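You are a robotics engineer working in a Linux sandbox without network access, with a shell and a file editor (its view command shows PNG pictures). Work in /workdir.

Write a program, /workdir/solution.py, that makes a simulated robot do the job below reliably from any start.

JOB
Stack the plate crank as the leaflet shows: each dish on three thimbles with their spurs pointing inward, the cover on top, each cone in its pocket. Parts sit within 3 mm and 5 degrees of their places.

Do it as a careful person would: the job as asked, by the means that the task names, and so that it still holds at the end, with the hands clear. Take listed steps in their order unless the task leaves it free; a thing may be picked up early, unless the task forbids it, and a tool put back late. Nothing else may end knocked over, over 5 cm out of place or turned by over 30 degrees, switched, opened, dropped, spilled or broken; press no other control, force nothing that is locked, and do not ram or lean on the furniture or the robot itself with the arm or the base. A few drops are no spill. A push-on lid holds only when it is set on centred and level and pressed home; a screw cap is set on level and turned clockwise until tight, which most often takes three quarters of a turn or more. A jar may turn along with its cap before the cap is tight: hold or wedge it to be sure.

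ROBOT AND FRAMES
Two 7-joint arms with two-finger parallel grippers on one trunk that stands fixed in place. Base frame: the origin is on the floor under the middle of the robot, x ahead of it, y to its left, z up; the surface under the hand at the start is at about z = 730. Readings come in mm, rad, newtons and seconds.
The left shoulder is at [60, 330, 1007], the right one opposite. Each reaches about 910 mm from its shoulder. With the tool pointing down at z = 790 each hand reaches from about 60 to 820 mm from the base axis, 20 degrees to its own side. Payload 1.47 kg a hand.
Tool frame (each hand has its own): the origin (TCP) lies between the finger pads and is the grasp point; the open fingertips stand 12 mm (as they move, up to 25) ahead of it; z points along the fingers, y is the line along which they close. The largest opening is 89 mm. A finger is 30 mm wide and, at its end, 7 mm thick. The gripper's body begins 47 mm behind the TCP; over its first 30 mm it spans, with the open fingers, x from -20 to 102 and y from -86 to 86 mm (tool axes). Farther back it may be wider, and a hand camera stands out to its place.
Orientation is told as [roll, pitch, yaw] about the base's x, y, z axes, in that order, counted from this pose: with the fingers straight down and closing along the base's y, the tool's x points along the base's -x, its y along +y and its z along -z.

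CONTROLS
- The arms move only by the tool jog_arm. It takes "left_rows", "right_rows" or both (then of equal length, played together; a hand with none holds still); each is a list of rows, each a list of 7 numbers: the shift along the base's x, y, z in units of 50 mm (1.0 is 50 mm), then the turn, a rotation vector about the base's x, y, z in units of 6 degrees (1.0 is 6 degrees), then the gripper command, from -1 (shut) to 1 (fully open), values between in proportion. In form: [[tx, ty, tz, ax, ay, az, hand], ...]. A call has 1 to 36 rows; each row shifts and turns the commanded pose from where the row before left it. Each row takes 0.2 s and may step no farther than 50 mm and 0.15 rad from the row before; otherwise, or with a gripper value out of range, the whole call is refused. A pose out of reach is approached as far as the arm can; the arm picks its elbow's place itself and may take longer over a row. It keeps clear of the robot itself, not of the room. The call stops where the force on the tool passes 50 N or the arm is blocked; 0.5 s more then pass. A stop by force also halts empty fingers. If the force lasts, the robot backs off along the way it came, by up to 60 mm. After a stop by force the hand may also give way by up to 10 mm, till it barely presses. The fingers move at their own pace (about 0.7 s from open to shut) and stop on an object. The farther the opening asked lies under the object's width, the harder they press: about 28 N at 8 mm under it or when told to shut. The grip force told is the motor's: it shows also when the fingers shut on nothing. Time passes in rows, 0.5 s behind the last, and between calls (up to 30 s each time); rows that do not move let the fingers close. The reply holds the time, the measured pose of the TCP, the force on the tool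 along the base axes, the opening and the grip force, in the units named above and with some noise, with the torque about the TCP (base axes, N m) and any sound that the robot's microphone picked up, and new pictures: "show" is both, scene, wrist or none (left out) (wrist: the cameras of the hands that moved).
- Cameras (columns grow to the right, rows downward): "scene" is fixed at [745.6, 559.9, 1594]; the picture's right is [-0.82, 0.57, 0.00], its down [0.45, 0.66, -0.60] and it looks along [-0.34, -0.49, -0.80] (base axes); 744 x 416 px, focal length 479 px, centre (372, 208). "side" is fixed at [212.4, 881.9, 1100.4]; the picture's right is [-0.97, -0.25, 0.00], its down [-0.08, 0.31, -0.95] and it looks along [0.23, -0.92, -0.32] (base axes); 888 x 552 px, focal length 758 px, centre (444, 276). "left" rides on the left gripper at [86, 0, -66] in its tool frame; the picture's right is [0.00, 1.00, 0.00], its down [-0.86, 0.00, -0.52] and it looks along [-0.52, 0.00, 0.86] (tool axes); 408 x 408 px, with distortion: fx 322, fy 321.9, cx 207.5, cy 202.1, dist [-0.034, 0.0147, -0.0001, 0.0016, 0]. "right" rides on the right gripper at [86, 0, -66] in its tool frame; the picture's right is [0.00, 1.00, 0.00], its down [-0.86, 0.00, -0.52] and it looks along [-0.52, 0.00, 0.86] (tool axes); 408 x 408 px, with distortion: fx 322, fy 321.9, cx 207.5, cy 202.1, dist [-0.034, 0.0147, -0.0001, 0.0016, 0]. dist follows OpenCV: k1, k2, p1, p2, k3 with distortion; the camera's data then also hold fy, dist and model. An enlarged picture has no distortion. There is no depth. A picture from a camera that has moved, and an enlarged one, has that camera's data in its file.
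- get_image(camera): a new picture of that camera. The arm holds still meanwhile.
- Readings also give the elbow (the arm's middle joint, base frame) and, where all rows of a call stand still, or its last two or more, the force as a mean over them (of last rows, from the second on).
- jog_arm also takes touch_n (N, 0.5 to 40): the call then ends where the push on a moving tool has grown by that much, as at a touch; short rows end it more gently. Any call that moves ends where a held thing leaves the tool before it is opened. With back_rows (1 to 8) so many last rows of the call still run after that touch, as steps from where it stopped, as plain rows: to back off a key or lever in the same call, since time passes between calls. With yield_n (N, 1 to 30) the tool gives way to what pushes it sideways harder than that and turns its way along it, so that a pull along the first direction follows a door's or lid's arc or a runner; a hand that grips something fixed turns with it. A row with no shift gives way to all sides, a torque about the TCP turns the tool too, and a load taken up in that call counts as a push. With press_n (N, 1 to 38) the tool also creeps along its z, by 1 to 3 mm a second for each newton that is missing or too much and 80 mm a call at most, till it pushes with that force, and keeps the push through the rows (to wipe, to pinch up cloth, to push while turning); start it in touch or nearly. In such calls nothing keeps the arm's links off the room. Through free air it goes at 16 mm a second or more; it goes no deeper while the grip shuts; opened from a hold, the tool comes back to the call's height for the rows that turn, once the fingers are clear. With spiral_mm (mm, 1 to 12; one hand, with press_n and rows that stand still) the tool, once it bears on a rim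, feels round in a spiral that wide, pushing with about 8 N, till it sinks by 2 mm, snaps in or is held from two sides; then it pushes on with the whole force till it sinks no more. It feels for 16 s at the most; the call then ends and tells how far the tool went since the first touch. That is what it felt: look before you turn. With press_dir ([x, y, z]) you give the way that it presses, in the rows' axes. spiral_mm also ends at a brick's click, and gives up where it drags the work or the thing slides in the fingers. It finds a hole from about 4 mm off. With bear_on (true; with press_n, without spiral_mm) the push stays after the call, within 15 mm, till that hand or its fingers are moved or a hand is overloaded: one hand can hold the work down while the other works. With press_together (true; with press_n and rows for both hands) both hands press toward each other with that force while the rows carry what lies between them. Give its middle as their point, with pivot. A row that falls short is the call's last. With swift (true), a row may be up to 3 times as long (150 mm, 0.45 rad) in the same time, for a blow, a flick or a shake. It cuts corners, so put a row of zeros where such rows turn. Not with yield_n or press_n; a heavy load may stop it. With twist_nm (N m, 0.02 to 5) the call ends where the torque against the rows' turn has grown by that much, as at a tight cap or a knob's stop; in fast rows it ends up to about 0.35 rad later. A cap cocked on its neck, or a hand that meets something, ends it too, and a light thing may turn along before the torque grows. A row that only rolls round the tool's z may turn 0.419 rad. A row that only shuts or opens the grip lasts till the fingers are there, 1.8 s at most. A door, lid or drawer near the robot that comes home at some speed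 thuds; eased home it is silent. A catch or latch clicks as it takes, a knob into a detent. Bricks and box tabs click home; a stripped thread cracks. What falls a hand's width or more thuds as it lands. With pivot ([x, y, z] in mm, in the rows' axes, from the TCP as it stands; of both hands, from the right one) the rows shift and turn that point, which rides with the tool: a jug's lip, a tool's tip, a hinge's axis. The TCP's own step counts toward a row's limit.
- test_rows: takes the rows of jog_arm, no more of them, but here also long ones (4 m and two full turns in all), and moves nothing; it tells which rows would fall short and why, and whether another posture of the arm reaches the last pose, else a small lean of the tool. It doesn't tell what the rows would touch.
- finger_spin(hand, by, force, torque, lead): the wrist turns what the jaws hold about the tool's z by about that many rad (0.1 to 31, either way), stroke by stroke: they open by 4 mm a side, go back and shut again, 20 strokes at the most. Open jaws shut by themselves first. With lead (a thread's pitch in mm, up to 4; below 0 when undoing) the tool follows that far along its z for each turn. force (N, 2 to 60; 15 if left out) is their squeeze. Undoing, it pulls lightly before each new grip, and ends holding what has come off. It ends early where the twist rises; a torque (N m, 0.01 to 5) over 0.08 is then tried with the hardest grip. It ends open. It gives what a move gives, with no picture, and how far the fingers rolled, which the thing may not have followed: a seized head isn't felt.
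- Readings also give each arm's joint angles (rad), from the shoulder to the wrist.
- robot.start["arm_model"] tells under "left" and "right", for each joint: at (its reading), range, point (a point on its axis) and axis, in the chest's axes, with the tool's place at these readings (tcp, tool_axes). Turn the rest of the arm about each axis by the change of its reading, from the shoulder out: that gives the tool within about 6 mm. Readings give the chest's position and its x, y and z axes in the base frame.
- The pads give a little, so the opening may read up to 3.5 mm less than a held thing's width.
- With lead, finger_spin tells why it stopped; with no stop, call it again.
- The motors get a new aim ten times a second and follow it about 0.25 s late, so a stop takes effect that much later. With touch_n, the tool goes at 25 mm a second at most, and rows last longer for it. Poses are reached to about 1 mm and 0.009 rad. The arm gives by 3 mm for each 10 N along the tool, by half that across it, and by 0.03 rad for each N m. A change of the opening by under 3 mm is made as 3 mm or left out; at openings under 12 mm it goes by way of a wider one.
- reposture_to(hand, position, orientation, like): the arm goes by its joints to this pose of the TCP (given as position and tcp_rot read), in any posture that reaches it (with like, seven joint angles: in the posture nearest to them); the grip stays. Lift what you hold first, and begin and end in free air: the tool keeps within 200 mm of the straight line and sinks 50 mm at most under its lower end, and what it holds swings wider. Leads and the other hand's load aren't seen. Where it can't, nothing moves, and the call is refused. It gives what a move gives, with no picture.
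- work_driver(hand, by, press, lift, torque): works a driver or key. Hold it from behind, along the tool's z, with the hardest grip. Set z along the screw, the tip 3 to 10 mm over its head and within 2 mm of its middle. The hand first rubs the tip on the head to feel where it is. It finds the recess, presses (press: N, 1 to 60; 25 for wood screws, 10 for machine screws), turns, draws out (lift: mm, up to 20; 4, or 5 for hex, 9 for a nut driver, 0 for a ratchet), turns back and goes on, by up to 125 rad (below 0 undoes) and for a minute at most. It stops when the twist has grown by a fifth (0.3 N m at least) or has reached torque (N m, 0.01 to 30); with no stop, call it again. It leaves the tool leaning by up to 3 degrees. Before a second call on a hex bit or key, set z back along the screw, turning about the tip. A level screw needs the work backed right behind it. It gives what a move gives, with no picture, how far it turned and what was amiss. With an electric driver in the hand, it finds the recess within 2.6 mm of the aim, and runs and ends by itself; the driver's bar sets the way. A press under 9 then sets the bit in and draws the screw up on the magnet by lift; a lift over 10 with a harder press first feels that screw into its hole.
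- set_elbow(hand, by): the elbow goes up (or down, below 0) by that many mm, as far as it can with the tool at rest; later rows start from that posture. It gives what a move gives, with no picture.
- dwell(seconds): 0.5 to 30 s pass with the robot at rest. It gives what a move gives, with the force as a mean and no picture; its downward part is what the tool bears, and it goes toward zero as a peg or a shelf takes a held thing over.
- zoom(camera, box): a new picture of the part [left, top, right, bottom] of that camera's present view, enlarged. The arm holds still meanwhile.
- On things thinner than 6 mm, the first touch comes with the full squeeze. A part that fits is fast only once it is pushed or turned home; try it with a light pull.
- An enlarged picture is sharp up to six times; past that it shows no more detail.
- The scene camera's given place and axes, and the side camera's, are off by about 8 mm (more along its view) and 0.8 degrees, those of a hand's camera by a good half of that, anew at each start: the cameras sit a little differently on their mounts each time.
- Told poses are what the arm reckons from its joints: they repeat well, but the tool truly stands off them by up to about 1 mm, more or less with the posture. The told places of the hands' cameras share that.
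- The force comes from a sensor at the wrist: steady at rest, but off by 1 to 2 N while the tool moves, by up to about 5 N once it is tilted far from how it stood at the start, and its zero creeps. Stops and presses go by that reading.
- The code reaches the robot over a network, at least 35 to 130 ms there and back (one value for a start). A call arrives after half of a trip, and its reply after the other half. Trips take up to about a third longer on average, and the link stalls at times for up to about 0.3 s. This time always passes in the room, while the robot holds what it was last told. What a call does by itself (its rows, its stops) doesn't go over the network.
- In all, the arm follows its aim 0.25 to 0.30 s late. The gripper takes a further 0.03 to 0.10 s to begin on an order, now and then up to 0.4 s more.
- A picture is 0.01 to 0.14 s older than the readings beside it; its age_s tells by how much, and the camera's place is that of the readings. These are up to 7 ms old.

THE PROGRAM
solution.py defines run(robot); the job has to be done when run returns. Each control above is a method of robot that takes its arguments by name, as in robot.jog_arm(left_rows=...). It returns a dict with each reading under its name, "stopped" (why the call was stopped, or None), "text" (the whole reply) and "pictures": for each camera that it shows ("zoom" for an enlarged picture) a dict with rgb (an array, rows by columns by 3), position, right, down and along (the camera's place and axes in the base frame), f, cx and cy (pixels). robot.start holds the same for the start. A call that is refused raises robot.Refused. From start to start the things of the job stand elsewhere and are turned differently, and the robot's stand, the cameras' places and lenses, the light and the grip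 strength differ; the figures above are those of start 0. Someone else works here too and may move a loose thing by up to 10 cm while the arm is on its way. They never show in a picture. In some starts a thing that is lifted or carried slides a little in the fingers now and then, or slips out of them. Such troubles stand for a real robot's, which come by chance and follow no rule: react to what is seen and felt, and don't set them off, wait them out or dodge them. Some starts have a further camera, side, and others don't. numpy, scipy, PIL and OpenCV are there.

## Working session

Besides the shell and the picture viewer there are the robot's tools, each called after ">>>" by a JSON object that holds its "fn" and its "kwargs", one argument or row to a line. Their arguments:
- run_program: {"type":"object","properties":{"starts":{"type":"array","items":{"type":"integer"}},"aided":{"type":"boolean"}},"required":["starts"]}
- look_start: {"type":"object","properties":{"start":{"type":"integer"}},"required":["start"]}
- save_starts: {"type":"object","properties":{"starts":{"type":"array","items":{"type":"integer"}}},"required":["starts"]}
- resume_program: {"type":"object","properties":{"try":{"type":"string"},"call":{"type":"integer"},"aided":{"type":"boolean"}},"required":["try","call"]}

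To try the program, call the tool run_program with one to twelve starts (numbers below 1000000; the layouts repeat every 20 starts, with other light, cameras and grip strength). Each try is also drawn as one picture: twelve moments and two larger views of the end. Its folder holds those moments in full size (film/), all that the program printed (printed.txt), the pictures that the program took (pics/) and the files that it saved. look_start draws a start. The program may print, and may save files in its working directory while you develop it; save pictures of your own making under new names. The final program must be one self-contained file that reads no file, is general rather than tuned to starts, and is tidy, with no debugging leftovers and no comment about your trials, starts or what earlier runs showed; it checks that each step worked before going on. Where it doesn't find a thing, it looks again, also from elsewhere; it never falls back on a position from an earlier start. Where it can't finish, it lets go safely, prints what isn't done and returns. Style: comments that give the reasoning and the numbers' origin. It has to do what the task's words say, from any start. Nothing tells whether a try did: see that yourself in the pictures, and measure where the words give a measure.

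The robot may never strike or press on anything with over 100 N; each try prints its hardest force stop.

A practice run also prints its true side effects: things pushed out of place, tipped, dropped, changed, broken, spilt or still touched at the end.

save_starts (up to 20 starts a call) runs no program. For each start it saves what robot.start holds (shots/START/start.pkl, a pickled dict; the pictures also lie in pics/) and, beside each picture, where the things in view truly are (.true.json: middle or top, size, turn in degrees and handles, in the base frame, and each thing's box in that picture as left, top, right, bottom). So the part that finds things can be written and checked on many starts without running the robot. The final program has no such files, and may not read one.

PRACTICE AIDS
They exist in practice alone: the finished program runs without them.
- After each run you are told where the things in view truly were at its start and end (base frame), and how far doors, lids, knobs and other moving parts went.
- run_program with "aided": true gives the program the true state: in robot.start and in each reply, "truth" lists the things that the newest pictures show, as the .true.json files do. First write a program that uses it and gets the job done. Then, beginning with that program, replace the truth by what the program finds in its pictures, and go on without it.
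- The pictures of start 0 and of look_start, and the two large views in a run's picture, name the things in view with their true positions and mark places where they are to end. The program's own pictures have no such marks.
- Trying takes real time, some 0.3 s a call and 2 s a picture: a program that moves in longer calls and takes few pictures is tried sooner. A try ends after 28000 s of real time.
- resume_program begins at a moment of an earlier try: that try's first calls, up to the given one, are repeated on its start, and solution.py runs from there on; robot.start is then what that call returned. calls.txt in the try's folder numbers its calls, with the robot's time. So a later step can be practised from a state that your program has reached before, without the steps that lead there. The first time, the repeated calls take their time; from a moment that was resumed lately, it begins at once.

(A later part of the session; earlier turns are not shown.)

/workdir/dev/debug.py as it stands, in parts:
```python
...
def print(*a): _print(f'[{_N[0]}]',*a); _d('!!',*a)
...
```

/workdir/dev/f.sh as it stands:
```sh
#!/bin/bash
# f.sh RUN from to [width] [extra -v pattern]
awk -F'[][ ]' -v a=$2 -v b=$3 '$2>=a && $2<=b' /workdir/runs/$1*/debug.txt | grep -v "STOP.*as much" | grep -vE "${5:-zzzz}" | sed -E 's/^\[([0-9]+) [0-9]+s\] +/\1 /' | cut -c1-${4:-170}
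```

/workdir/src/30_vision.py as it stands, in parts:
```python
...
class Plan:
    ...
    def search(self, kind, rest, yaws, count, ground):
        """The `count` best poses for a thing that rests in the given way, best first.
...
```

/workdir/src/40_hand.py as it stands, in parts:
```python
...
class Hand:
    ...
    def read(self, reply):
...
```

```bash
cd /workdir && dev/f.sh 026_start65 232 268 150 "stock|fingers"; echo;  dev/f.sh 026_start70 228 245 150 "stock|fingers"; echo; dev/f.sh 026_start61 208 228 190 "fingers"; grep -c SPIRAL runs/026*/debug.txt | cut -c10-16,27- | tr '\n' ' '
```

```text
233 sight v46 thimble q0.70 (284.9,-388.6,742.1) y-153.2 t0.0 d(-1.9,-1.0,0.1|0.0,-0.0,0.5) n18
235 feel False d(-0.1,-0.1,0.4|-0.0,0.0,-0.3) [-0.6  0.4 -0.3] 36.9
241 measure_held v47 thimble q0.52 (438.5,-87.5,861.5) y179.9 t0.7 d(2.2,0.3,1.8|0.0,-0.8,0.1) n1
241 measure_held v47 thimble q0.50 (438.5,-86.2,859.2) y179.8 t1.2 d(0.8,0.3,4.2|0.0,1.0,0.1) n27
241 measure_stack v47 base q0.66 L886 (380.9,-85.4,742.1) y-179.9 t0.0 d(-0.1,-0.7,0.1|0.0,0.0,0.4)
243 feel True d(0.2,0.0,5.9|-0.0,-0.2,-0.3) [-0.4  0.3  0.2] 21.6
244 feel True d(0.9,0.5,7.1|-0.0,-0.1,0.2) [-0.7  0.2  0.2] 21.6
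244 !! The thimble stopped 3.1 mm above its seat; aiming again.
246 measure_held v48 thimble q0.54 (438.4,-84.9,861.6) y-178.7 t0.8 d(-0.4,0.0,0.8|-0.0,0.8,-1.5) n1
246 measure_held v48 thimble q0.52 (438.4,-83.9,860.0) y-178.5 t1.9 d(-1.4,0.1,2.4|-0.1,1.9,-1.8) n27
246 measure_stack v48 base q0.66 L884 (381.5,-85.2,742.3) y-179.9 t0.0 d(0.5,-0.5,0.3|0.0,0.0,0.4)
248 feel True d(-0.2,-0.1,4.3|0.1,0.2,0.0) [-0.5  0.2  0.3] 21.6
251 measure_stack v49 base q0.70 L536 (381.8,-84.6,741.7) y179.6 t0.0 d(0.8,0.2,-0.3|0.0,0.0,-0.1)
251 check v49 thimble q0.69 (439.7,-84.1,817.9) y170.3 t0.3 d(-0.2,0.8,0.2|0.2,-0.2,-9.3) n1
251 !! Trying again: the thimble sits 0.9 mm and 9.3 degrees off its place (edges matched: 69%).
252 plan thimble (439.7,-84.1,817.9) y170.3 t0.3 right cost 0.2 to (439.0,-85.0,818.0) y179.7 t0.0 L0/0 w22 az-60 lean0 at[ 0.  0. 37.] tw 77/87 0.1s
255 sight v50 thimble q0.74 (439.8,-84.5,818.2) y170.4 t0.3 d(0.1,-0.3,0.4|-0.1,0.5,0.1) n18
257 feel False d(0.4,0.7,0.7|0.2,0.1,-0.3) [-0.2  0.4 -0.2] 36.9
261 measure_held v51 thimble q0.58 (438.8,-84.9,862.5) y179.7 t0.3 d(0.4,0.2,-0.0|0.2,-0.2,0.3) n1
261 measure_held v51 thimble q0.58 (438.8,-84.8,862.5) y179.7 t0.4 d(0.4,0.2,-0.1|0.2,-0.3,0.3) n27
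261 measure_stack v51 base q0.70 L550 (382.3,-84.2,741.8) y179.1 t0.0 d(1.3,0.5,-0.2|-0.0,0.0,-0.6)
263 feel True d(0.3,0.2,3.0|-0.3,-0.1,-0.0) [-0.6  0.1  0.3] 22.1
266 measure_stack v52 base q0.72 L331 (382.3,-84.4,741.7) y179.4 t0.0 d(1.3,0.3,-0.3|-0.0,0.0,-0.4)
266 check v52 thimble q0.74 (440.5,-85.4,818.1) y178.8 t0.2 d(0.1,-0.3,0.4|0.1,0.1,-0.6) n1
267 plan thimble (546.3,-388.7,742.2) y68.1 t0.1 right cost 0.5 to (352.2,-34.4,818.0) y-60.3 t0.0 L0/0 w22 az45 lean0 at[ 0.  0. 37.] tw 120/-61 0.1s

231 sight v46 thimble q0.77 (440.8,-359.3,742.2) y-157.7 t0.1 d(-0.6,-0.4,0.2|0.0,0.0,-0.4) n18
233 feel False d(0.5,-0.2,0.5|-0.1,0.2,-0.3) [0.2 0.3 0.1] 36.8
238 measure_held v47 thimble q0.49 (440.6,-40.5,861.0) y177.9 t0.6 d(1.6,-0.0,1.6|-0.0,-0.4,1.0) n1
238 measure_held v47 thimble q0.47 (440.5,-41.6,859.2) y-173.4 t1.0 d(0.5,-0.1,3.5|-0.1,1.0,-7.7) n27
238 measure_stack v47 base q0.63 L867 (382.7,-40.8,741.9) y178.7 t0.0 d(0.7,0.5,-0.1|-0.0,0.0,-0.3)
240 feel True d(0.2,0.4,5.1|-0.2,-0.1,-0.1) [0.2 0.4 0.3] 21.6
243 measure_stack v48 base q0.67 L557 (382.8,-41.4,741.8) y178.9 t0.0 d(0.8,-0.1,-0.2|-0.0,0.0,-0.1)
243 check v48 thimble q0.71 (440.8,-43.2,817.9) y-172.1 t0.3 d(-0.0,-0.7,0.1|-0.3,-0.0,9.0) n1
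243 !! Trying again: the thimble sits 0.7 mm and 9.0 degrees off its place (edges matched: 71%).
244 plan thimble (440.8,-43.2,817.9) y-172.1 t0.3 right cost 0.2 to (439.9,-42.3,818.0) y179.0 t0.0 L0/0 w22 az-60 lean0 at[ 0.  0. 37.] tw 91/82 0.0s

210 sight v44 green dish q0.92 (414.3,205.1,741.7) y-60.0 t0.0 d(-1.6,0.3,-0.3|-0.0,0.0,-0.0) n1
212 feel False d(0.3,-0.3,0.4|-0.2,0.1,-0.2) [-0.1 -0.4  0.4] 24.9
214 STOP stopped in row 2 (right hand): the held thing left the tool; the commanded pose is now the measured one [([435.4, 169.2, 799.3], 0.0)]
214 !! Trying again: the right hand ended 0 mm from its goal (stopped in row 2 (right hand): the held thing left the tool; the commanded pose is now the measured one).
221 stock 1s white dish [415. 364. 741.], purple cone [ 557. -171.  743.], yellow cone [ 418. -359.  743.], orange cone [ 506. -302.  743.], thimble [ 286. -376.  743.], thimble [ 484. -373.
222 plan green dish (414.5,201.8,741.6) y0.0 t0.1 right cost 1.1 to (360.9,39.2,797.0) y122.2 t0.0 L0/0 w8 az-90 lean0 at[41.  0. 32.] tw 62/-23 0.3s
226 sight v48 green dish q0.92 (413.5,201.5,741.7) y-150.0 t0.1 d(-1.0,-0.3,-0.3|-0.1,-0.1,0.0) n1
228 feel False d(-0.1,0.4,0.7|-0.0,-0.3,0.0) [-0.2 -0.4  0.3] 24.4
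start60:0 start61:3 start62:0 start63:0 start65:0 start68:1 start69:0 start70:1 start88:0 start89:0 
```

```bash
cd /workdir && cat dev/faults.py; cat > /tmp/st.py <<'E'
import re,glob,numpy as np,collections,sys
S=collections.defaultdict(list)
for f in sorted(glob.glob('runs/02[346]*/debug.txt')):
    L=open(f).read().split('\n'); prev=''
    for i,l in enumerate(L):
        m=re.search(r'\] +(\w+) v\d+ (?:\w+ )?(\w+) q([\d.]+)',l)
        if m and not l.endswith('n27'): S[m[1],m[2]].append((float(m[3]),f[5:16]+l[:l.index(' ')]))
        if m and m[1]=='check':
            d=[float(x) for x in re.search(r'd\((.*?),(.*?),(.*?)\|(.*?),(.*?),(.*?)\)',l).groups()]
            S['err_mm',m[2]].append((-np.linalg.norm(d[:3]).round(1),'')); S['err_deg',m[2]].append((-np.linalg.norm(d[3:]).round(1),''))
        if 'feel' in l and 'measure_stack' in ''.join(L[i-2:i]) and 'feel' not in L[i-1]:
            k=[re.search(r'measure_held v\d+ (?:\w+ )?(\w+) q',x) for x in L[i-6:i] if 'measure_held' in x]
            if k: S['feel',k[0][1]].append((float(re.search(r'd\(.*?,.*?,(.*?)\|',l)[1]),'T' if 'True' in l else 'F'))
for k,v in sorted(S.items()):
    v.sort(); print(k,len(v),'med',v[len(v)//2][0],'low',[x[0] for x in v[:9]],collections.Counter(x[1] for x in v) if k[0]=='feel' else '')
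E
python3 /tmp/st.py
```

```text
# ======== development only: provoked faults ========
_all=list(leaflet_steps())
FAULTS=[]
def leaflet_steps():
    for k,f in PLAN:
        FAULTS[:]=[]; t=_all[k]
        if t.kind=='cover': t=t.at(flat(z=PLATE_TOP+TIER))
        t.faults=list(f); yield t
_ds=Job.do_step
def _do(job,w): FAULTS[:]=w.faults; _d('#### step',w,w.faults); return _ds(job,w)
Job.do_step=_do
_put=Job.put
def _fput(job,goal):
    if not FAULTS: return _put(job,goal)
    f=FAULTS.pop(0); h=job.hand
    if f[0]=='drop':   # ('drop', share of the way, extra tilt)
        tool=lifted(goal@inv(job.held.pose),HOVER); a=lifted(h.pose,tool[2,3]-h.pose[2,3]+10); h.move(a)
        mid=h.path(h.aim,lifted(tool,10),[f[1]])[0]; mid=mid@pose(turn=about('y',f[2])); h.move(mid,exact=False); h.fingers(job.width+20); h.fingers(0); raise Trouble('dropped on purpose')
    if f[0]=='misset':
        return _put(job,goal@flat(f[1],0,0,f[2]))
Job.put=_fput
('calibrate', 'base') 63 med 0.71 low [0.05, 0.1, 0.11, 0.12, 0.14, 0.17, 0.26, 0.66, 0.66] 
('check', 'cone') 83 med 0.79 low [0.7, 0.7, 0.72, 0.72, 0.73, 0.73, 0.74, 0.74, 0.74] 
('check', 'cover') 28 med 0.68 low [0.55, 0.6, 0.62, 0.63, 0.64, 0.64, 0.65, 0.65, 0.66] 
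('check', 'dish') 112 med 0.87 low [0.74, 0.76, 0.78, 0.79, 0.8, 0.8, 0.8, 0.81, 0.81] 
('check', 'thimble') 338 med 0.68 low [0.52, 0.55, 0.55, 0.55, 0.56, 0.56, 0.57, 0.57, 0.57] 
('err_deg', 'cone') 83 med -1.0 low [np.float64(-2.5), np.float64(-2.0), np.float64(-2.0), np.float64(-1.9), np.float64(-1.8), np.float64(-1.8), np.float64(-1.8), np.float64(-1.8), np.float64(-1.7)] 
('err_deg', 'cover') 28 med -0.2 low [np.float64(-0.6), np.float64(-0.5), np.float64(-0.5), np.float64(-0.4), np.float64(-0.4), np.float64(-0.4), np.float64(-0.3), np.float64(-0.3), np.float64(-0.3)] 
('err_deg', 'dish') 112 med -0.2 low [np.float64(-0.7), np.float64(-0.5), np.float64(-0.5), np.float64(-0.5), np.float64(-0.5), np.float64(-0.4), np.float64(-0.4), np.float64(-0.4), np.float64(-0.4)] 
('err_deg', 'thimble') 338 med -0.4 low [np.float64(-9.3), np.float64(-9.0), np.float64(-1.6), np.float64(-1.2), np.float64(-1.2), np.float64(-1.2), np.float64(-1.1), np.float64(-1.1), np.float64(-1.1)] 
('err_mm', 'cone') 83 med -0.6 low [np.float64(-1.9), np.float64(-1.8), np.float64(-1.7), np.float64(-1.7), np.float64(-1.7), np.float64(-1.6), np.float64(-1.4), np.float64(-1.4), np.float64(-1.3)] 
('err_mm', 'cover') 28 med -0.6 low [np.float64(-1.2), np.float64(-1.2), np.float64(-1.1), np.float64(-1.1), np.float64(-1.0), np.float64(-1.0), np.float64(-0.9), np.float64(-0.9), np.float64(-0.9)] 
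('err_mm', 'dish') 112 med -0.7 low [np.float64(-1.6), np.float64(-1.4), np.float64(-1.4), np.float64(-1.3), np.float64(-1.3), np.float64(-1.3), np.float64(-1.2), np.float64(-1.2), np.float64(-1.2)] 
('err_mm', 'thimble') 338 med -0.5 low [np.float64(-1.8), np.float64(-1.5), np.float64(-1.4), np.float64(-1.4), np.float64(-1.2), np.float64(-1.2), np.float64(-1.2), np.float64(-1.2), np.float64(-1.2)] 
('feel', 'cone') 83 med 3.8 low [1.8, 2.4, 2.5, 2.7, 2.7, 2.8, 2.8, 2.8, 2.8] Counter({'T': 83})
('feel', 'cover') 28 med 3.2 low [2.2, 2.2, 2.4, 2.6, 2.8, 2.8, 3.0, 3.0, 3.1] Counter({'T': 28})
('feel', 'dish') 114 med -0.0 low [-0.8, -0.8, -0.8, -0.7, -0.7, -0.6, -0.5, -0.5, -0.5] Counter({'F': 112, 'T': 2})
('feel', 'thimble') 344 med 2.7 low [1.4, 1.5, 1.6, 1.6, 1.7, 1.7, 1.7, 1.7, 1.7] Counter({'T': 337, 'F': 7})
('find_one', 'base') 53 med 0.59 low [0.45, 0.45, 0.46, 0.46, 0.46, 0.46, 0.47, 0.47, 0.47] 
('find_one', 'board') 73 med 0.6 low [0.46, 0.46, 0.47, 0.47, 0.48, 0.48, 0.48, 0.49, 0.5] 
('find_one', 'leaflet') 56 med 0.63 low [0.45, 0.45, 0.45, 0.46, 0.47, 0.47, 0.47, 0.47, 0.47] 
('measure_held', 'cone') 83 med 0.75 low [0.61, 0.63, 0.65, 0.65, 0.66, 0.66, 0.67, 0.67, 0.68] 
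('measure_held', 'cover') 30 med 0.7 low [0.62, 0.63, 0.63, 0.64, 0.64, 0.65, 0.67, 0.67, 0.67] 
('measure_held', 'dish') 120 med 0.77 low [0.19, 0.3, 0.6, 0.61, 0.63, 0.64, 0.64, 0.65, 0.65] 
('measure_held', 'thimble') 358 med 0.62 low [0.39, 0.43, 0.44, 0.48, 0.49, 0.49, 0.5, 0.5, 0.5] 
('measure_stack', 'base') 1161 med 0.7 low [0.44, 0.44, 0.45, 0.45, 0.48, 0.48, 0.49, 0.5, 0.5] 
('sight', 'cone') 112 med 0.86 low [0.47, 0.62, 0.63, 0.63, 0.64, 0.75, 0.75, 0.76, 0.77] 
('sight', 'cover') 32 med 0.75 low [0.67, 0.69, 0.69, 0.69, 0.7, 0.71, 0.72, 0.73, 0.74] 
('sight', 'dish') 115 med 0.93 low [0.05, 0.85, 0.85, 0.85, 0.86, 0.87, 0.88, 0.88, 0.88] 
('sight', 'thimble') 356 med 0.71 low [0.08, 0.09, 0.11, 0.11, 0.13, 0.5, 0.55, 0.56, 0.57] 
```

```bash
cd /workdir && ls && cat build.sh && wc -l src/*.py && cat src/00_head.py src/10_geometry.py src/20_models.py
```

```text
build.sh
dev
mont.py
pics
runs
shots
solution.py
src
start0
tr.py
#!/bin/bash
cd /workdir; if [ "$1" = final ]; then cat src/*.py > solution.py; else cat src/*.py dev/debug.py $1 > solution.py; fi
python3 -c "import solution" && (python3 -m pyflakes solution.py 2>/dev/null | head -5; wc -l solution.py)
   11 src/00_head.py
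  167 src/10_geometry.py
  139 src/20_models.py
  296 src/30_vision.py
  169 src/40_hand.py
  141 src/50_bench.py
  135 src/60_grasps.py
  453 src/70_job.py
 1511 total
import collections
import functools
import itertools

import cv2
import numpy as np
from numpy.linalg import inv, norm
from scipy.fft import fft2, ifft2
from scipy.spatial import ConvexHull
from scipy.spatial.transform import Rotation

# ----------------------------------------------------------------------------------------------
# Poses (4 x 4 matrices, mm) and solid shapes
# ----------------------------------------------------------------------------------------------

def pose(at=(0, 0, 0), turn=np.eye(3)):
    T = np.eye(4)
    T[:3, :3], T[:3, 3] = turn, at
    return T


def turn_by(vector):
    return cv2.Rodrigues(np.asarray(vector, float))[0]


def nudged(T, step):
    """T shifted by step[:3] and turned about its own origin by step[3:], both in the outer axes."""
    return pose(T[:3, 3] + step[:3], turn_by(step[3:]) @ T[:3, :3])


def step_between(a, b):
    return np.r_[b[:3, 3] - a[:3, 3], turn_of(b[:3, :3] @ a[:3, :3].T)]


def lifted(T, mm):
    return pose((0, 0, mm)) @ T


def turn_of(matrix):
    return Rotation.from_matrix(matrix[:3, :3]).as_rotvec()


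def about(axis, degrees):
    return turn_by(np.eye(3)['xyz'.index(axis)] * np.radians(degrees))


def flat(x=0.0, y=0.0, z=0.0, yaw=0.0):
    return pose((x, y, z), about('z', yaw))


def moved(T, points):
    return np.asarray(points, float) @ T[:3, :3].T + T[:3, 3]


def heading(vector):
    return np.degrees(np.arctan2(vector[1], vector[0]))


def yaw_of(T):
    return heading(T[:2, 0])


def tilt_of(T):
    return np.degrees(np.arccos(np.clip(T[2, 2], -1, 1)))


def wrap(degrees, period=360):
    return (degrees + period / 2) % period - period / 2


def apart(a, b):
    """Distance between two poses as seen from above."""
    return norm(a[:2, 3] - b[:2, 3])


def ring(radius, z, x=0.0, y=0.0):
    """Corners of a circle, enough of them to keep the chords within 0.05 mm of it."""
    angle = np.linspace(0, 2 * np.pi, 72 if radius > 20 else 36 if radius > 6 else 24, endpoint=False)
    return np.c_[x + radius * np.cos(angle), y + radius * np.sin(angle), np.full(len(angle), z)]


def lathe(profile, x=0.0, y=0.0):
    """A convex solid of revolution from (radius, z) pairs."""
    unit = ring(profile[0][0], 0) / profile[0][0]
    return np.vstack([unit * r + (x, y, z) for r, z in profile])


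def mirrored(half, z):
    """A polygon at height z from its (x, y) corners on one side of the x axis."""
    return np.array([(x, y, z) for x, y in half] + [(x, -y, z) for x, y in half[::-1]], float)


def block(xs, ys, zs):
    return np.array(list(itertools.product(xs, ys, zs)), float)


class Shape:
    """A rigid body: convex solids, plus rims (polygons drawn on a face, such as a hole's mouth).

    It keeps sample points along all edges, to be matched with pictures, and the solids' planes,
    to tell what it hides and how near things come to it.
    """

    def __init__(self, solids, rims=(), step=2.0):
        edges, planes = [], []
        for corners in solids:
            hull = ConvexHull(corners)
            planes.append(np.unique(hull.equations.round(4), axis=0))
            for face, others in enumerate(hull.neighbors):
                for k, other in enumerate(others):
                    n1, n2 = hull.equations[[face, other], :3]
                    if other > face and n1 @ n2 < 0.9998:
                        # Facets that meet at under 20 degrees stand for a round surface.
                        edges.append((*corners[np.delete(hull.simplices[face], k)], n1, n2, n1 @ n2 > 0.94))
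        for corners, normal in rims:
            edges += [(a, b, normal, normal, False) for a, b in zip(corners, np.roll(corners, 1, axis=0))]
        rows = []
        for a, b, n1, n2, smooth in edges:
            length = norm(b - a)
            count = max(1, round(length / step))
            rows += [(*(a + (b - a) * (i + 0.5) / count), *((b - a) / length), *n1, *n2, smooth, length / count)
                     for i in range(count)]
        self.planes = np.vstack(planes)
        self.first = np.cumsum([0] + [len(p) for p in planes[:-1]])
        self.corners = np.vstack(solids)
        self.middle = (self.corners.min(0) + self.corners.max(0)) / 2
        self.half = self.corners.max(0) - self.middle
        self.radius = norm(self.corners - self.middle, axis=1).max()
        # Where two solids join flush, the seam is no edge: the face just goes on.
        rows = np.array(rows)
        points, n1, n2 = rows[:, :3], 0.1 * rows[:, 6:9], 0.1 * rows[:, 9:12]
        seam = ((np.minimum(self.depths(points + n1 - n2), self.depths(points + n2 - n1)) < -0.05)
                & (self.depths(points + n1 + n2) > 0))
        rows = rows[~seam]
        self.points, self.tangents, self.n1, self.n2 = np.split(rows[:, :12], 4, axis=1)
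        self.smooth, self.lengths = rows[:, 12] > 0, rows[:, 13]

    def depths(self, points):
        """How far each point lies outside the body (a lower bound; below 0 inside it)."""
        return np.maximum.reduceat(points @ self.planes[:, :3].T + self.planes[:, 3], self.first, 1).min(1)

    def hides(self, points, eye):
        """Which of the points the body hides from the eye (all in the body's frame)."""
        hidden = np.zeros(len(points), bool)
        rays = eye - points
        nearest = np.clip(np.sum((self.middle - points) * rays, 1) / np.sum(rays * rays, 1), 0, 1)
        near = norm(points + nearest[:, None] * rays - self.middle, axis=1) < self.radius
        if near.any():
            # The solids are shrunk by 0.1 mm so that no edge is hidden by its own faces.
            start = points[near] @ self.planes[:, :3].T + self.planes[:, 3] + 0.1
            end = self.planes[:, :3] @ eye + self.planes[:, 3] + 0.1
            cross = start / (start - end + 1e-9)
            enter = np.where(start > 0, np.where(end > 0, 2.0, cross), 0.0)
            leave = np.where((start <= 0) & (end > 0), cross, 1.0)
            hidden[near] = (np.maximum.reduceat(enter, self.first, 1)
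                            < np.minimum.reduceat(leave, self.first, 1)).any(1)
        return hidden

    def seen_from(self, eye):
        """Indices of the edge samples that show from the eye: creases, and round faces' outlines."""
        rays = eye - self.points
        front1, front2 = np.sum(rays * self.n1, 1) > 0, np.sum(rays * self.n2, 1) > 0
        shown = np.flatnonzero(np.where(self.smooth, front1 != front2, front1 | front2))
        return shown[~self.hides(self.points[shown], eye)]

    def gap(self, points):
        """The least distance of the points from the body; exact enough up to 25 mm."""
        near = points[(np.abs(points - self.middle) < self.half + 25).all(1)]
        return min(25.0, self.depths(near).min()) if len(near) else 25.0


def gap_between(a, at_a, b, at_b):
    """Two convex solids that overlap have an edge of one inside the other: try both ways."""
    if norm(moved(at_a, a.middle) - moved(at_b, b.middle)) > a.radius + b.radius + 25:
        return 25.0
    a_in_b = inv(at_b) @ at_a
    return min(b.gap(moved(a_in_b, a.points)), a.gap(moved(inv(a_in_b), b.points)))


# ----------------------------------------------------------------------------------------------
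# The kit and the hand. Sizes (mm) are measured from close pictures; each part's origin is on
# its underside. Small chamfers are left out, as the edge that shows is their outer one.
# ----------------------------------------------------------------------------------------------

UP = np.array([0.0, 0.0, 1.0])
TABLE_Z, BOARD_Z = 730.0, 742.0     # the parts lie on a 12 mm board on the table
PLATE_TOP = 16.0                    # of the base: the first thimbles and the cones stand here
TIER = 30.0                         # a thimble's height without its peg
SPUR_TOP = 9.0                      # a dish rests this high above its thimbles' undersides
COLUMNS = [about('z', a) @ (58.0, 0, 0) for a in (60, 180, 300)]    # base: +x points to the rack
POCKETS = [(85.0, y, 0.0) for y in (-44, 0, 44)]


def base_shape():
    outline = [(108.2, 80), (31, 90), (-79, 30)]
    solids = [np.vstack([mirrored(outline, 0), mirrored(outline, 14.4)])]
    solids += [lathe([(5.4, PLATE_TOP), (5.4, 21.1), (4.1, 25)], x, y) for x, y, _ in COLUMNS]
    # The rack: a bar before and behind the pockets, and the walls between them.
    heights = (PLATE_TOP, 21.7)
    solids += [block(xs, (-66.2, 66.2), heights) for xs in ((67.8, 76.6), (93.3, 102.2))]
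    front = [-66.2] + [y + side * 11.5 for _, y, _ in POCKETS for side in (-1, 1)] + [66.2]
    back = [-66.2] + [y + side * 6.3 for _, y, _ in POCKETS for side in (-1, 1)] + [66.2]
    solids += [np.vstack([block([93.3], front[k:k + 2], heights), block([76.6], back[k:k + 2], heights)])
               for k in (0, 2, 4, 6)]
    return Shape(solids, step=3)


def thimble_shape():
    """The spur points along +x."""
    spur = np.vstack([block([9.6], (-5.5, 5.5), (0.2, SPUR_TOP)), block([29], (-3.05, 3.05), (6, SPUR_TOP))])
    return Shape([lathe([(11, 0), (11, 29)]), lathe([(5.6, TIER), (5.6, 35.5), (4, 39)]), spur])


def dish_shape():
    return Shape([lathe([(41.3, 0), (45, 3.7), (45, 16.5)])], [(ring(40.1, 16.5), UP)], step=4)


def cover_shape():
    """A knob, and three arms that end in eyes for the top thimbles' pegs."""
    solids = [lathe([(13.5, 0), (12, 25)])]
    for x, y, _ in COLUMNS:
        arm = moved(flat(yaw=heading((x, y))), block((8, 48), (-8, 8), (0, 7.2)))
        solids += [lathe([(13, 0), (13, 8)], x, y), arm]
    return Shape(solids, [(ring(6.3, 8, x, y), UP) for x, y, _ in COLUMNS], step=3)


def cone_shape():
    """A trapezoid foot, its wide side toward +x, under a leaning three-sided spire."""
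    foot = [(8, 11), (-8, 6)]
    spire = [(-6.3, 0, 15.5), (5.6, 7.05, 15.5), (5.6, -7.05, 15.5), (-1.7, 5.65, 57), (1.5, 7.7, 57), (1.5, 3.6, 57)]
    return Shape([np.vstack([mirrored(foot, 0), mirrored(foot, 15.5)]), np.array(spire)])


def leaflet_shape():
    """An A3 sheet on a stand, leaning back at 60 degrees; the origin is under its lower edge."""
    sheet = moved(pose((0, 0, 6), about('y', -60)), block((0, 297), (-210, 210), [0]))
    return Shape([np.vstack([sheet, sheet * (1, 1, 0)])], step=8)


def fingertips(opening):
    """How far the tips stand ahead of the TCP: the fingers swing back as they open."""
    return np.interp(opening, (24, 40, 65, 89), (25, 24.3, 20.5, 12))


def finger_solids(opening):
    inner, tip, knuckle = opening / 2, fingertips(opening), 54 + 0.37 * opening
    root, bend = tip - 44, np.interp(opening, (0, 31, 89), (-39, -44, -66))
    one = [block((-15.5, 15.5), (inner, inner + 6.5), (root, tip)),
           block((-9, 9), (inner + 6.5, inner + 13), (root, tip - 10)),
           np.vstack([block((-14, 14), (inner + 1, inner + 13), [root]), block((-14, 14), (15, 42), [-47])]),
           np.vstack([block((-6.5, 6.5), [inner + 13], [root + 2]), block((-6.5, 6.5), [knuckle], (bend, bend - 8)),
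                      block((-6.5, 6.5), [45], (-47, bend - 28))])]
    return one + [corners * (1, -1, 1) for corners in one]


@functools.lru_cache(None)
def hand_shape(opening):
    """The gripper in its tool frame: fingers, body, wrist, camera with its stay, and a box opposite."""
    return Shape(finger_solids(opening) + [
        np.vstack([block((-22, 22), (-51, 51), [-47]), block((-37, 37), (-47, 47), [-150])]),
        block((-55, 55), (-55, 55), (-300, -150)),
        np.vstack([block((74, 108), (-16, 16), (-100, -60)), block([36], (-16, 16), (-128, -116))]),
        block((-56, -32), (-17, 17), (-118, -78))], step=4)


SHAPES = {'base': base_shape(), 'thimble': thimble_shape(), 'dish': dish_shape(), 'cover': cover_shape(),
          'cone': cone_shape(), 'leaflet': leaflet_shape(),
          'table': Shape([block((100, 1000), (-900, 900), (-30, 0))], step=500),
          'board': Shape([block((-170, 170), (-440, 440), (0, BOARD_Z - TABLE_Z))], step=5)}


def on_its_side(kind, azimuth):
    """A part that has fallen over toward this side of itself: its axis along +x, its middle over the origin."""
    down = about('z', azimuth)[:, 0]
    turn = np.array([UP, np.cross(UP, down), -down])
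    return pose((-SHAPES[kind].middle[2], 0, (SHAPES[kind].corners @ down).max()), turn)


# The ways in which a part can rest on a flat top. A thimble rolls till its spur touches; a cone
# lies on any of the four sides of its foot.
UPRIGHT = np.eye(4)
RESTS = {'dish': [UPRIGHT], 'cover': [UPRIGHT],
         'thimble': [UPRIGHT] + [on_its_side('thimble', azimuth) for azimuth in (73.8, -73.8)],
         'cone': [UPRIGHT] + [on_its_side('cone', azimuth) for azimuth in (0, 180, 107.4, -107.4)]}


class Thing:
    """A part or a piece of furniture, and where it is believed to be."""

    def __init__(self, kind, at, colour=None):
        self.kind, self.shape, self.pose, self.colour = kind, SHAPES[kind], at, colour
        self.sure = True                # that it is there at all

    def __str__(self):
        return f'{self.colour} {self.kind}' if self.colour else self.kind

    def at(self, elsewhere):
        return Thing(self.kind, elsewhere, self.colour)

    @property
    def middle(self):
        return moved(self.pose, self.shape.middle)

    @property
    def corners(self):
        return moved(self.pose, self.shape.corners)

    @property
    def rest(self):
        """The way of resting that is nearest to its pose."""
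        return max(RESTS[self.kind], key=lambda rest: rest[2, :3] @ self.pose[2, :3])

    @property
    def spot(self):
        """Where it rests; level, unless it leans on something."""
        return self.pose @ inv(self.rest)
```

```bash
cd /workdir && cat src/30_vision.py
```

```text
# ----------------------------------------------------------------------------------------------
# Vision: the parts are as pale as the board, so they are found and measured by their edges
# ----------------------------------------------------------------------------------------------

def log_colours(rgb):
    """Brightness and two colour contrasts on a log scale, so that shade doesn't weaken edges."""
    red, green, blue = np.moveaxis(np.log(np.asarray(rgb, np.float32) + 25), -1, 0)
    return np.stack([(red + green + blue) / 3, 1.5 * (red - blue), 1.5 * green - 0.75 * (red + blue)], -1)


# The two colour contrasts of the glazes, the cones and the bare ceramic, under neutral light.
TINTS = {'blue': (-0.62, -0.02), 'green': (-0.03, 0.3), 'pink': (0.48, -0.24), 'white': (0.04, 0.0),
         'orange': (1.4, 0.08), 'yellow': (1.2, 0.4), 'purple': (-0.08, -0.36), 'ceramic': (0.33, 0.045)}


def off_colour(tint, colour):
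    """Below 1 where a tint passes for the colour; shade and light shift the first contrast more."""
    return norm((tint - TINTS[colour]) / (0.4, 0.18), axis=-1)


def edge_energy(signal):
    """Per pixel: the squared gradient, and the same times cos and sin of twice its direction."""
    gx, gy = (cv2.Sobel(signal, -1, *order, scale=1 / 8) for order in ((1, 0), (0, 1)))
    xx, yy, xy = (np.einsum('ijk,ijk->ij', a, b) for a, b in ((gx, gx), (gy, gy), (gx, gy)))
    return np.dstack([xx + yy, xx - yy, 2 * xy])


def sample(image, pixels):
    return cv2.remap(image, pixels.astype(np.float32), None, cv2.INTER_LINEAR)


class View:
    """An undistorted picture from a hand's camera, with the tool's pose at that moment."""

    def __init__(self, hand, picture):
        self.hand, self.rgb, self.f = hand, picture['rgb'], picture['f']
        self.centre = np.array([picture['cx'], picture['cy']]) - 0.5
        self.told_tool = pose(-hand.offset) @ hand.pose
        # An enlarged picture has pixels to spare: smoothing them brings out faint edges in shade.
        self.blur = max(0.9, 0.65 * self.f / hand.lens['f'])
        self.signal = log_colours(cv2.GaussianBlur(self.rgb.astype(np.float32), (0, 0), self.blur))
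        self.energy = edge_energy(self.signal)
        # Usable pixels: not the picture's border, and not the fingers with 1 mm round them.
        self.usable = np.zeros(self.rgb.shape[:2], np.float32)
        self.usable[3:-3, 3:-3] = 1
        for corners in finger_solids(hand.opening):
            points = moved(inv(hand.mount), corners + np.sign(corners - corners.mean(0)) * hand.mount_doubt)
            cv2.fillConvexPoly(self.usable, cv2.convexHull(self.pixels(points).round().astype(np.int32)), 0)
        # Most pixels lie on no edge, so the median tells what noise and wood grain give.
        self.faint = 2 * np.median(self.energy[self.usable > 0, 0]) + (0.003 / self.blur) ** 2

    @property
    def tool(self):
        return pose(self.hand.offset) @ self.told_tool

    @property
    def camera(self):
        return self.tool @ self.hand.mount

    def pixels(self, points):
        """Where points that are given in the camera's own frame show."""
        return self.f * points[..., :2] / np.maximum(points[..., 2:], 1) + self.centre

    def project(self, points):
        return self.pixels(moved(inv(self.camera), points))

    def shows(self, points):
        return sample(self.usable, self.project(np.atleast_2d(points))[None])[0] > 0.99

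    def tint(self, points):
        """The two colour contrasts at these points, less the camera's colour cast."""
        return sample(self.signal, self.project(points))[..., 1:] - self.hand.cast


def camera_pose(picture):
    axes = np.array([picture['right'], picture['down'], picture['along']], float).T
    return pose(picture['position'], Rotation.from_matrix(axes).as_matrix())


class Edges:
    """What a view shows across the predicted edges of some things, up to `reach` mm either way."""

    def __init__(self, view, things, others, reach):
        camera = view.camera
        eye = camera[:3, 3]
        rows = []
        for thing in things:
            shape = thing.shape
            shown = shape.seen_from(moved(inv(thing.pose), eye))
            points = moved(thing.pose, shape.points[shown])
            keep = view.shows(points) if len(points) else np.zeros(0, bool)
            for other in (*things, *others):
                if other is not thing and keep.any():
                    into = inv(other.pose)
                    keep[keep] = ~other.shape.hides(moved(into, points[keep]), moved(into, eye))
            rows.append(np.c_[points, shape.tangents[shown] @ thing.pose[:3, :3].T, shape.lengths[shown]][keep])
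        rows = np.vstack(rows)
        self.count = len(rows)
        if not self.count:
            return
        self.points = rows[:, :3]
        local = moved(inv(camera), self.points)
        pixels = view.pixels(local)
        along = view.project(self.points + 0.1 * rows[:, 3:6]) - pixels
        self.pixel = local[:, 2] / view.f                               # mm a pixel
        self.slack = local[:, 2] / 250                                  # the arm's angles are off by 0.2 degrees
        self.lengths = rows[:, 6] * norm(along, axis=1) * self.pixel / 0.1      # as foreshortened
        along /= norm(along, axis=1)[:, None] + 1e-9
        across = np.c_[-along[:, 1], along[:, 0]]
        # How far each edge moves across itself (mm) as the thing, or else the camera, moves.
        slope = np.c_[across, -np.sum(across * local[:, :2], 1) / local[:, 2]]
        self.slope = slope @ camera[:3, :3].T
        self.by_camera = -np.c_[slope, np.cross(local, slope)]
        self.half = int(max(2, reach / self.pixel.mean())) + 2
        steps = np.arange(-self.half, self.half + 1)
        lines = pixels[:, None] + steps[None, :, None] * across[:, None]
        energy = sum(sample(view.energy, lines + k * view.blur * along[:, None]) for k in (-1, 0, 1)) / 3
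        total, cos, sin = np.moveaxis(energy, -1, 0)
        aligned = cos * (across[:, :1] ** 2 - across[:, 1:] ** 2) + sin * 2 * across[:, :1] * across[:, 1:]
        rise = np.sqrt(np.maximum(total + aligned, 0) / 2)
        before, here, after = rise[:, :-2], rise[:, 1:-1], rise[:, 2:]
        peak = (here > before) & (here >= after) & (sample(view.usable, lines[:, 1:-1]) > 0.99)
        # Strength: near 1 for a clear edge that runs the right way, 0 for one 30 degrees off.
        self.strength = peak * np.maximum((2 * aligned - total) / (total + view.faint), 0)[:, 1:-1]
        self.offsets = (steps[1:-1] + peak * 0.5 * (before - after) / (before - 2 * here + after - 1e-9)) \
            * self.pixel[:, None]

    def by_motion(self, origin):
        return np.c_[self.slope, np.cross(self.points - origin, self.slope)]

    def support(self, shifts, width):
        """The matched length of edge for each column of shifts (mm), with a tolerance of `width`."""
        spread = max(1.0, width / self.pixel.mean())
        table = cv2.dilate(self.strength.astype(np.float32), np.ones((1, 1 + 2 * int(spread / 2 + 0.5))))
        table = np.pad(cv2.GaussianBlur(table, (2 * int(2 * spread) + 1, 1), spread / 2), ((0, 0), (1, 1)))
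        index = np.clip(np.rint(shifts / self.pixel[:, None]).astype(int) + self.half, 0, 2 * self.half)
        return self.lengths @ np.take_along_axis(table, index, 1)

    def nearest(self, width):
        """For each edge sample the offset (mm) and the weight of the likeliest edge near it."""
        merit = self.strength * np.exp(-0.5 * (self.offsets / np.maximum(width, self.slack[:, None])) ** 2)
        rows, best = np.arange(self.count), merit.argmax(1)
        return self.offsets[rows, best], merit[rows, best]


def doubt(across, height, tilt, yaw):
    """Standard deviations of a pose in the base frame's axes, from mm and degrees."""
    return np.r_[across, across, height, np.radians([tilt, tilt, yaw])]


SCATTER = np.random.default_rng(0).uniform(-1, 1, (1500, 6)) * (np.arange(1500) > 0)[:, None]


def fit(things, views, spread, others=(), reach=5.0, axes=np.eye(3), calibrate=False):
    """Moves the things, as one rigid body, until their edges lie on those in the views.

    `spread` tells how well their present pose is known (see doubt), along `axes`; `others` may
    hide them. With `calibrate` the camera's mount is corrected as well. Returns the share of
    the visible edges that are matched, and their length in mm.
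    """
    prior = things[0].pose
    frame = np.kron(np.eye(2), axes)
    hand = views[0].hand

    def look(width):
        return [e for e in (Edges(view, things, others, width) for view in views) if e.count]

    def move(step):
        motion = nudged(things[0].pose, step) @ inv(things[0].pose)
        for thing in things:
            thing.pose = motion @ thing.pose

    # Parallel edges lie as little as 5 mm apart, so first try many poses at once, for the whole
    # pattern of edges; only then is each edge drawn to its nearest match.
    edges = look(1.5 * reach)
    if edges and not calibrate:
        slopes = [e.by_motion(prior[:3, 3]) for e in edges]
        box = np.minimum(2 * spread, np.r_[[reach] * 3, [min(0.35, reach / things[0].shape.half.max())] * 3])
        best = np.zeros(6)
        for scale in (1.0, 0.35):
            trials = best + (SCATTER * box * scale) @ frame.T
            best = trials[np.argmax(sum(e.support(s @ trials.T, reach * scale / 4) for e, s in zip(edges, slopes)))]
        move(best)
    widths = [reach / k for k in (1, 1, 1.5, 2, 3, 5, 8)] if calibrate else [reach / 4, reach / 6]
    for width in [max(w, 0.5) for w in widths] + [0.5, 0.5]:
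        edges = look(2.5 * width)
        if not edges:
            return 0.0, 0.0
        slopes = np.vstack([np.c_[e.by_motion(things[0].pose[:3, 3]) @ frame, e.by_camera] for e in edges])
        offsets, merits = np.hstack([e.nearest(width) for e in edges])
        lengths, slack = np.hstack([(e.lengths, e.slack) for e in edges])
        # Every 5 mm of edge counts as one reading, the better the nearer it is to the camera.
        weights = merits * lengths / 5 / (0.7 * slack) ** 2
        strayed = np.r_[frame.T @ step_between(prior, things[0].pose),
                        calibrate * step_between(np.eye(4), inv(hand.told_mount) @ hand.mount)]
        stiffness = np.r_[spread, doubt(5, 10, 0.5, 0.5) * (1 if calibrate else 1e-5)] ** -2.0
        step = np.zeros(12)
        for _ in range(4):
            robust = weights / (1 + ((slopes @ step - offsets) / np.maximum(width, slack)) ** 2)
            step = np.linalg.solve(slopes.T @ (slopes * robust[:, None]) + np.diag(stiffness),
                                   slopes.T @ (robust * offsets) - stiffness * strayed)
        move(frame @ step[:6])
        if calibrate:
            hand.mount = hand.mount @ nudged(np.eye(4), step[6:])
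    return merits @ lengths / lengths.sum(), lengths.sum()


def evenly_matched(thing, views, others):
    """The share of matched edges in the direction where it is least, so that a mere line counts little."""
    edges = [e for e in (Edges(view, [thing], others, 1.25) for view in views) if e.count]
    if not edges:
        return 0.0
    merits, lengths = np.hstack([(e.nearest(0.5)[1], e.lengths) for e in edges])
    across = np.hstack([np.arctan2(e.slope[:, 1], e.slope[:, 0]) for e in edges])
    weights = lengths[:, None] * np.cos(across[:, None] - np.radians(np.arange(0, 180, 30))) ** 4
    return (merits @ weights / weights.sum(0)).min() * min(1, lengths.sum() / 100)


class Plan:
    """Views redrawn as seen from straight above, one layer for each height, and merged.

    An edge falls on the same cell in all views only in the layer of its true height, so a part's
    outline can be searched for anywhere by shifting and adding layers.
    """

    def __init__(self, views, xs, ys, cell):
        self.views, self.cell, self.layers = views, cell, {}
        self.grid = np.stack(np.meshgrid(np.arange(*xs, cell), np.arange(*ys, cell)), -1)

    def redrawn(self, z):
        for view in self.views:
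            pixels = view.project(np.dstack([self.grid, np.full(self.grid.shape[:2], z)]))
            usable = cv2.erode(np.uint8(sample(view.usable, pixels) > 0.99), np.ones((3, 3)))
            if usable.any():
                blur = max(0.3, 0.4 * self.cell * view.f / (view.camera[2, 3] - z))
                yield sample(cv2.GaussianBlur(view.signal, (0, 0), blur), pixels), usable

    def layer(self, z):
        """cos and sin of twice the edges' direction, scaled by how clear they are."""
        if z not in self.layers:
            field, count = np.zeros(self.grid.shape, np.float32), np.zeros(self.grid.shape[:2], np.float32)
            for signal, usable in self.redrawn(z):
                energy = edge_energy(signal)
                field += energy[..., 1:] * (usable / (energy[..., 0] + 0.015 ** 2))[..., None]
                count += usable
            field = cv2.GaussianBlur(field / np.maximum(count, 1)[..., None], (0, 0), 0.7)
            self.layers[z] = field[..., 0] - 1j * field[..., 1]
        return self.layers[z]

    def tinted(self, z, colours):
        """The cells that show one of these colours at height z, or lie within 6 mm of one that does."""
        points = np.dstack([self.grid, np.full(self.grid.shape[:2], z)])
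        found = np.zeros(self.grid.shape[:2], np.uint8)
        for view in self.views:
            tint, usable = view.tint(points), sample(view.usable, view.project(points)) > 0.99
            for colour in colours:
                found |= usable & (off_colour(tint, colour) < 1)
        return cv2.dilate(cv2.erode(found, np.ones((2, 2))), np.ones((2 * int(6 / self.cell) + 1,) * 2)) > 0

    def search(self, kind, rest, yaws, count, ground):
        """The `count` best poses for a thing that rests in the given way, best first.

        `ground` gives the height that it would rest on, for all cells or for each; nan rules one out.
        """
        shape, size = SHAPES[kind], self.grid.shape[:2]
        pad = int(shape.radius / self.cell) + 1
        padded = [cv2.getOptimalDFTSize(n + pad) for n in size]
        spectra = {}
        best, which, tried = np.full(size, -1.0, np.float32), np.zeros(size, int), []
        ground = np.broadcast_to(ground, size)
        shown = shape.seen_from(moved(inv(rest), moved(rest, shape.middle) + (0, 0, 400)))
        shown = shown[np.abs(shape.tangents[shown] @ rest[2, :3]) < 0.5]
        for level in np.unique(ground[np.isfinite(ground)]):
            heights = 4 * np.rint((moved(rest, shape.points[shown])[:, 2] + level) / 4)
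            for yaw in yaws:
                at = flat(z=level, yaw=yaw) @ rest
                cells = np.rint(moved(at, shape.points[shown])[:, :2] / self.cell).astype(int)
                tangents = shape.tangents[shown] @ at[:2, :3].T
                votes = -shape.lengths[shown] * np.exp(2j * np.arctan2(tangents[:, 1], tangents[:, 0]))
                total = 0
                for z in np.unique(heights):
                    if z not in spectra:
                        spectra[z] = fft2(self.layer(z), padded)
                    stamp, here = np.zeros(padded, np.complex64), heights == z
                    np.add.at(stamp, (-cells[here, 1] % padded[0], -cells[here, 0] % padded[1]), votes[here])
                    total = total + spectra[z] * fft2(stamp)
                score = ifft2(total).real[:size[0], :size[1]] / shape.lengths[shown].sum()
                score[ground != level] = -1
                which[score > best] = len(tried)
                best = np.maximum(best, score)
                tried.append(at)
        peaks = np.argwhere((best == cv2.dilate(best, np.ones((9, 9)))) & (best > 0))
        peaks = sorted(map(tuple, peaks), key=lambda p: -best[p])[:count]
        return [pose((*self.grid[p], 0)) @ tried[which[p]] for p in peaks]
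```

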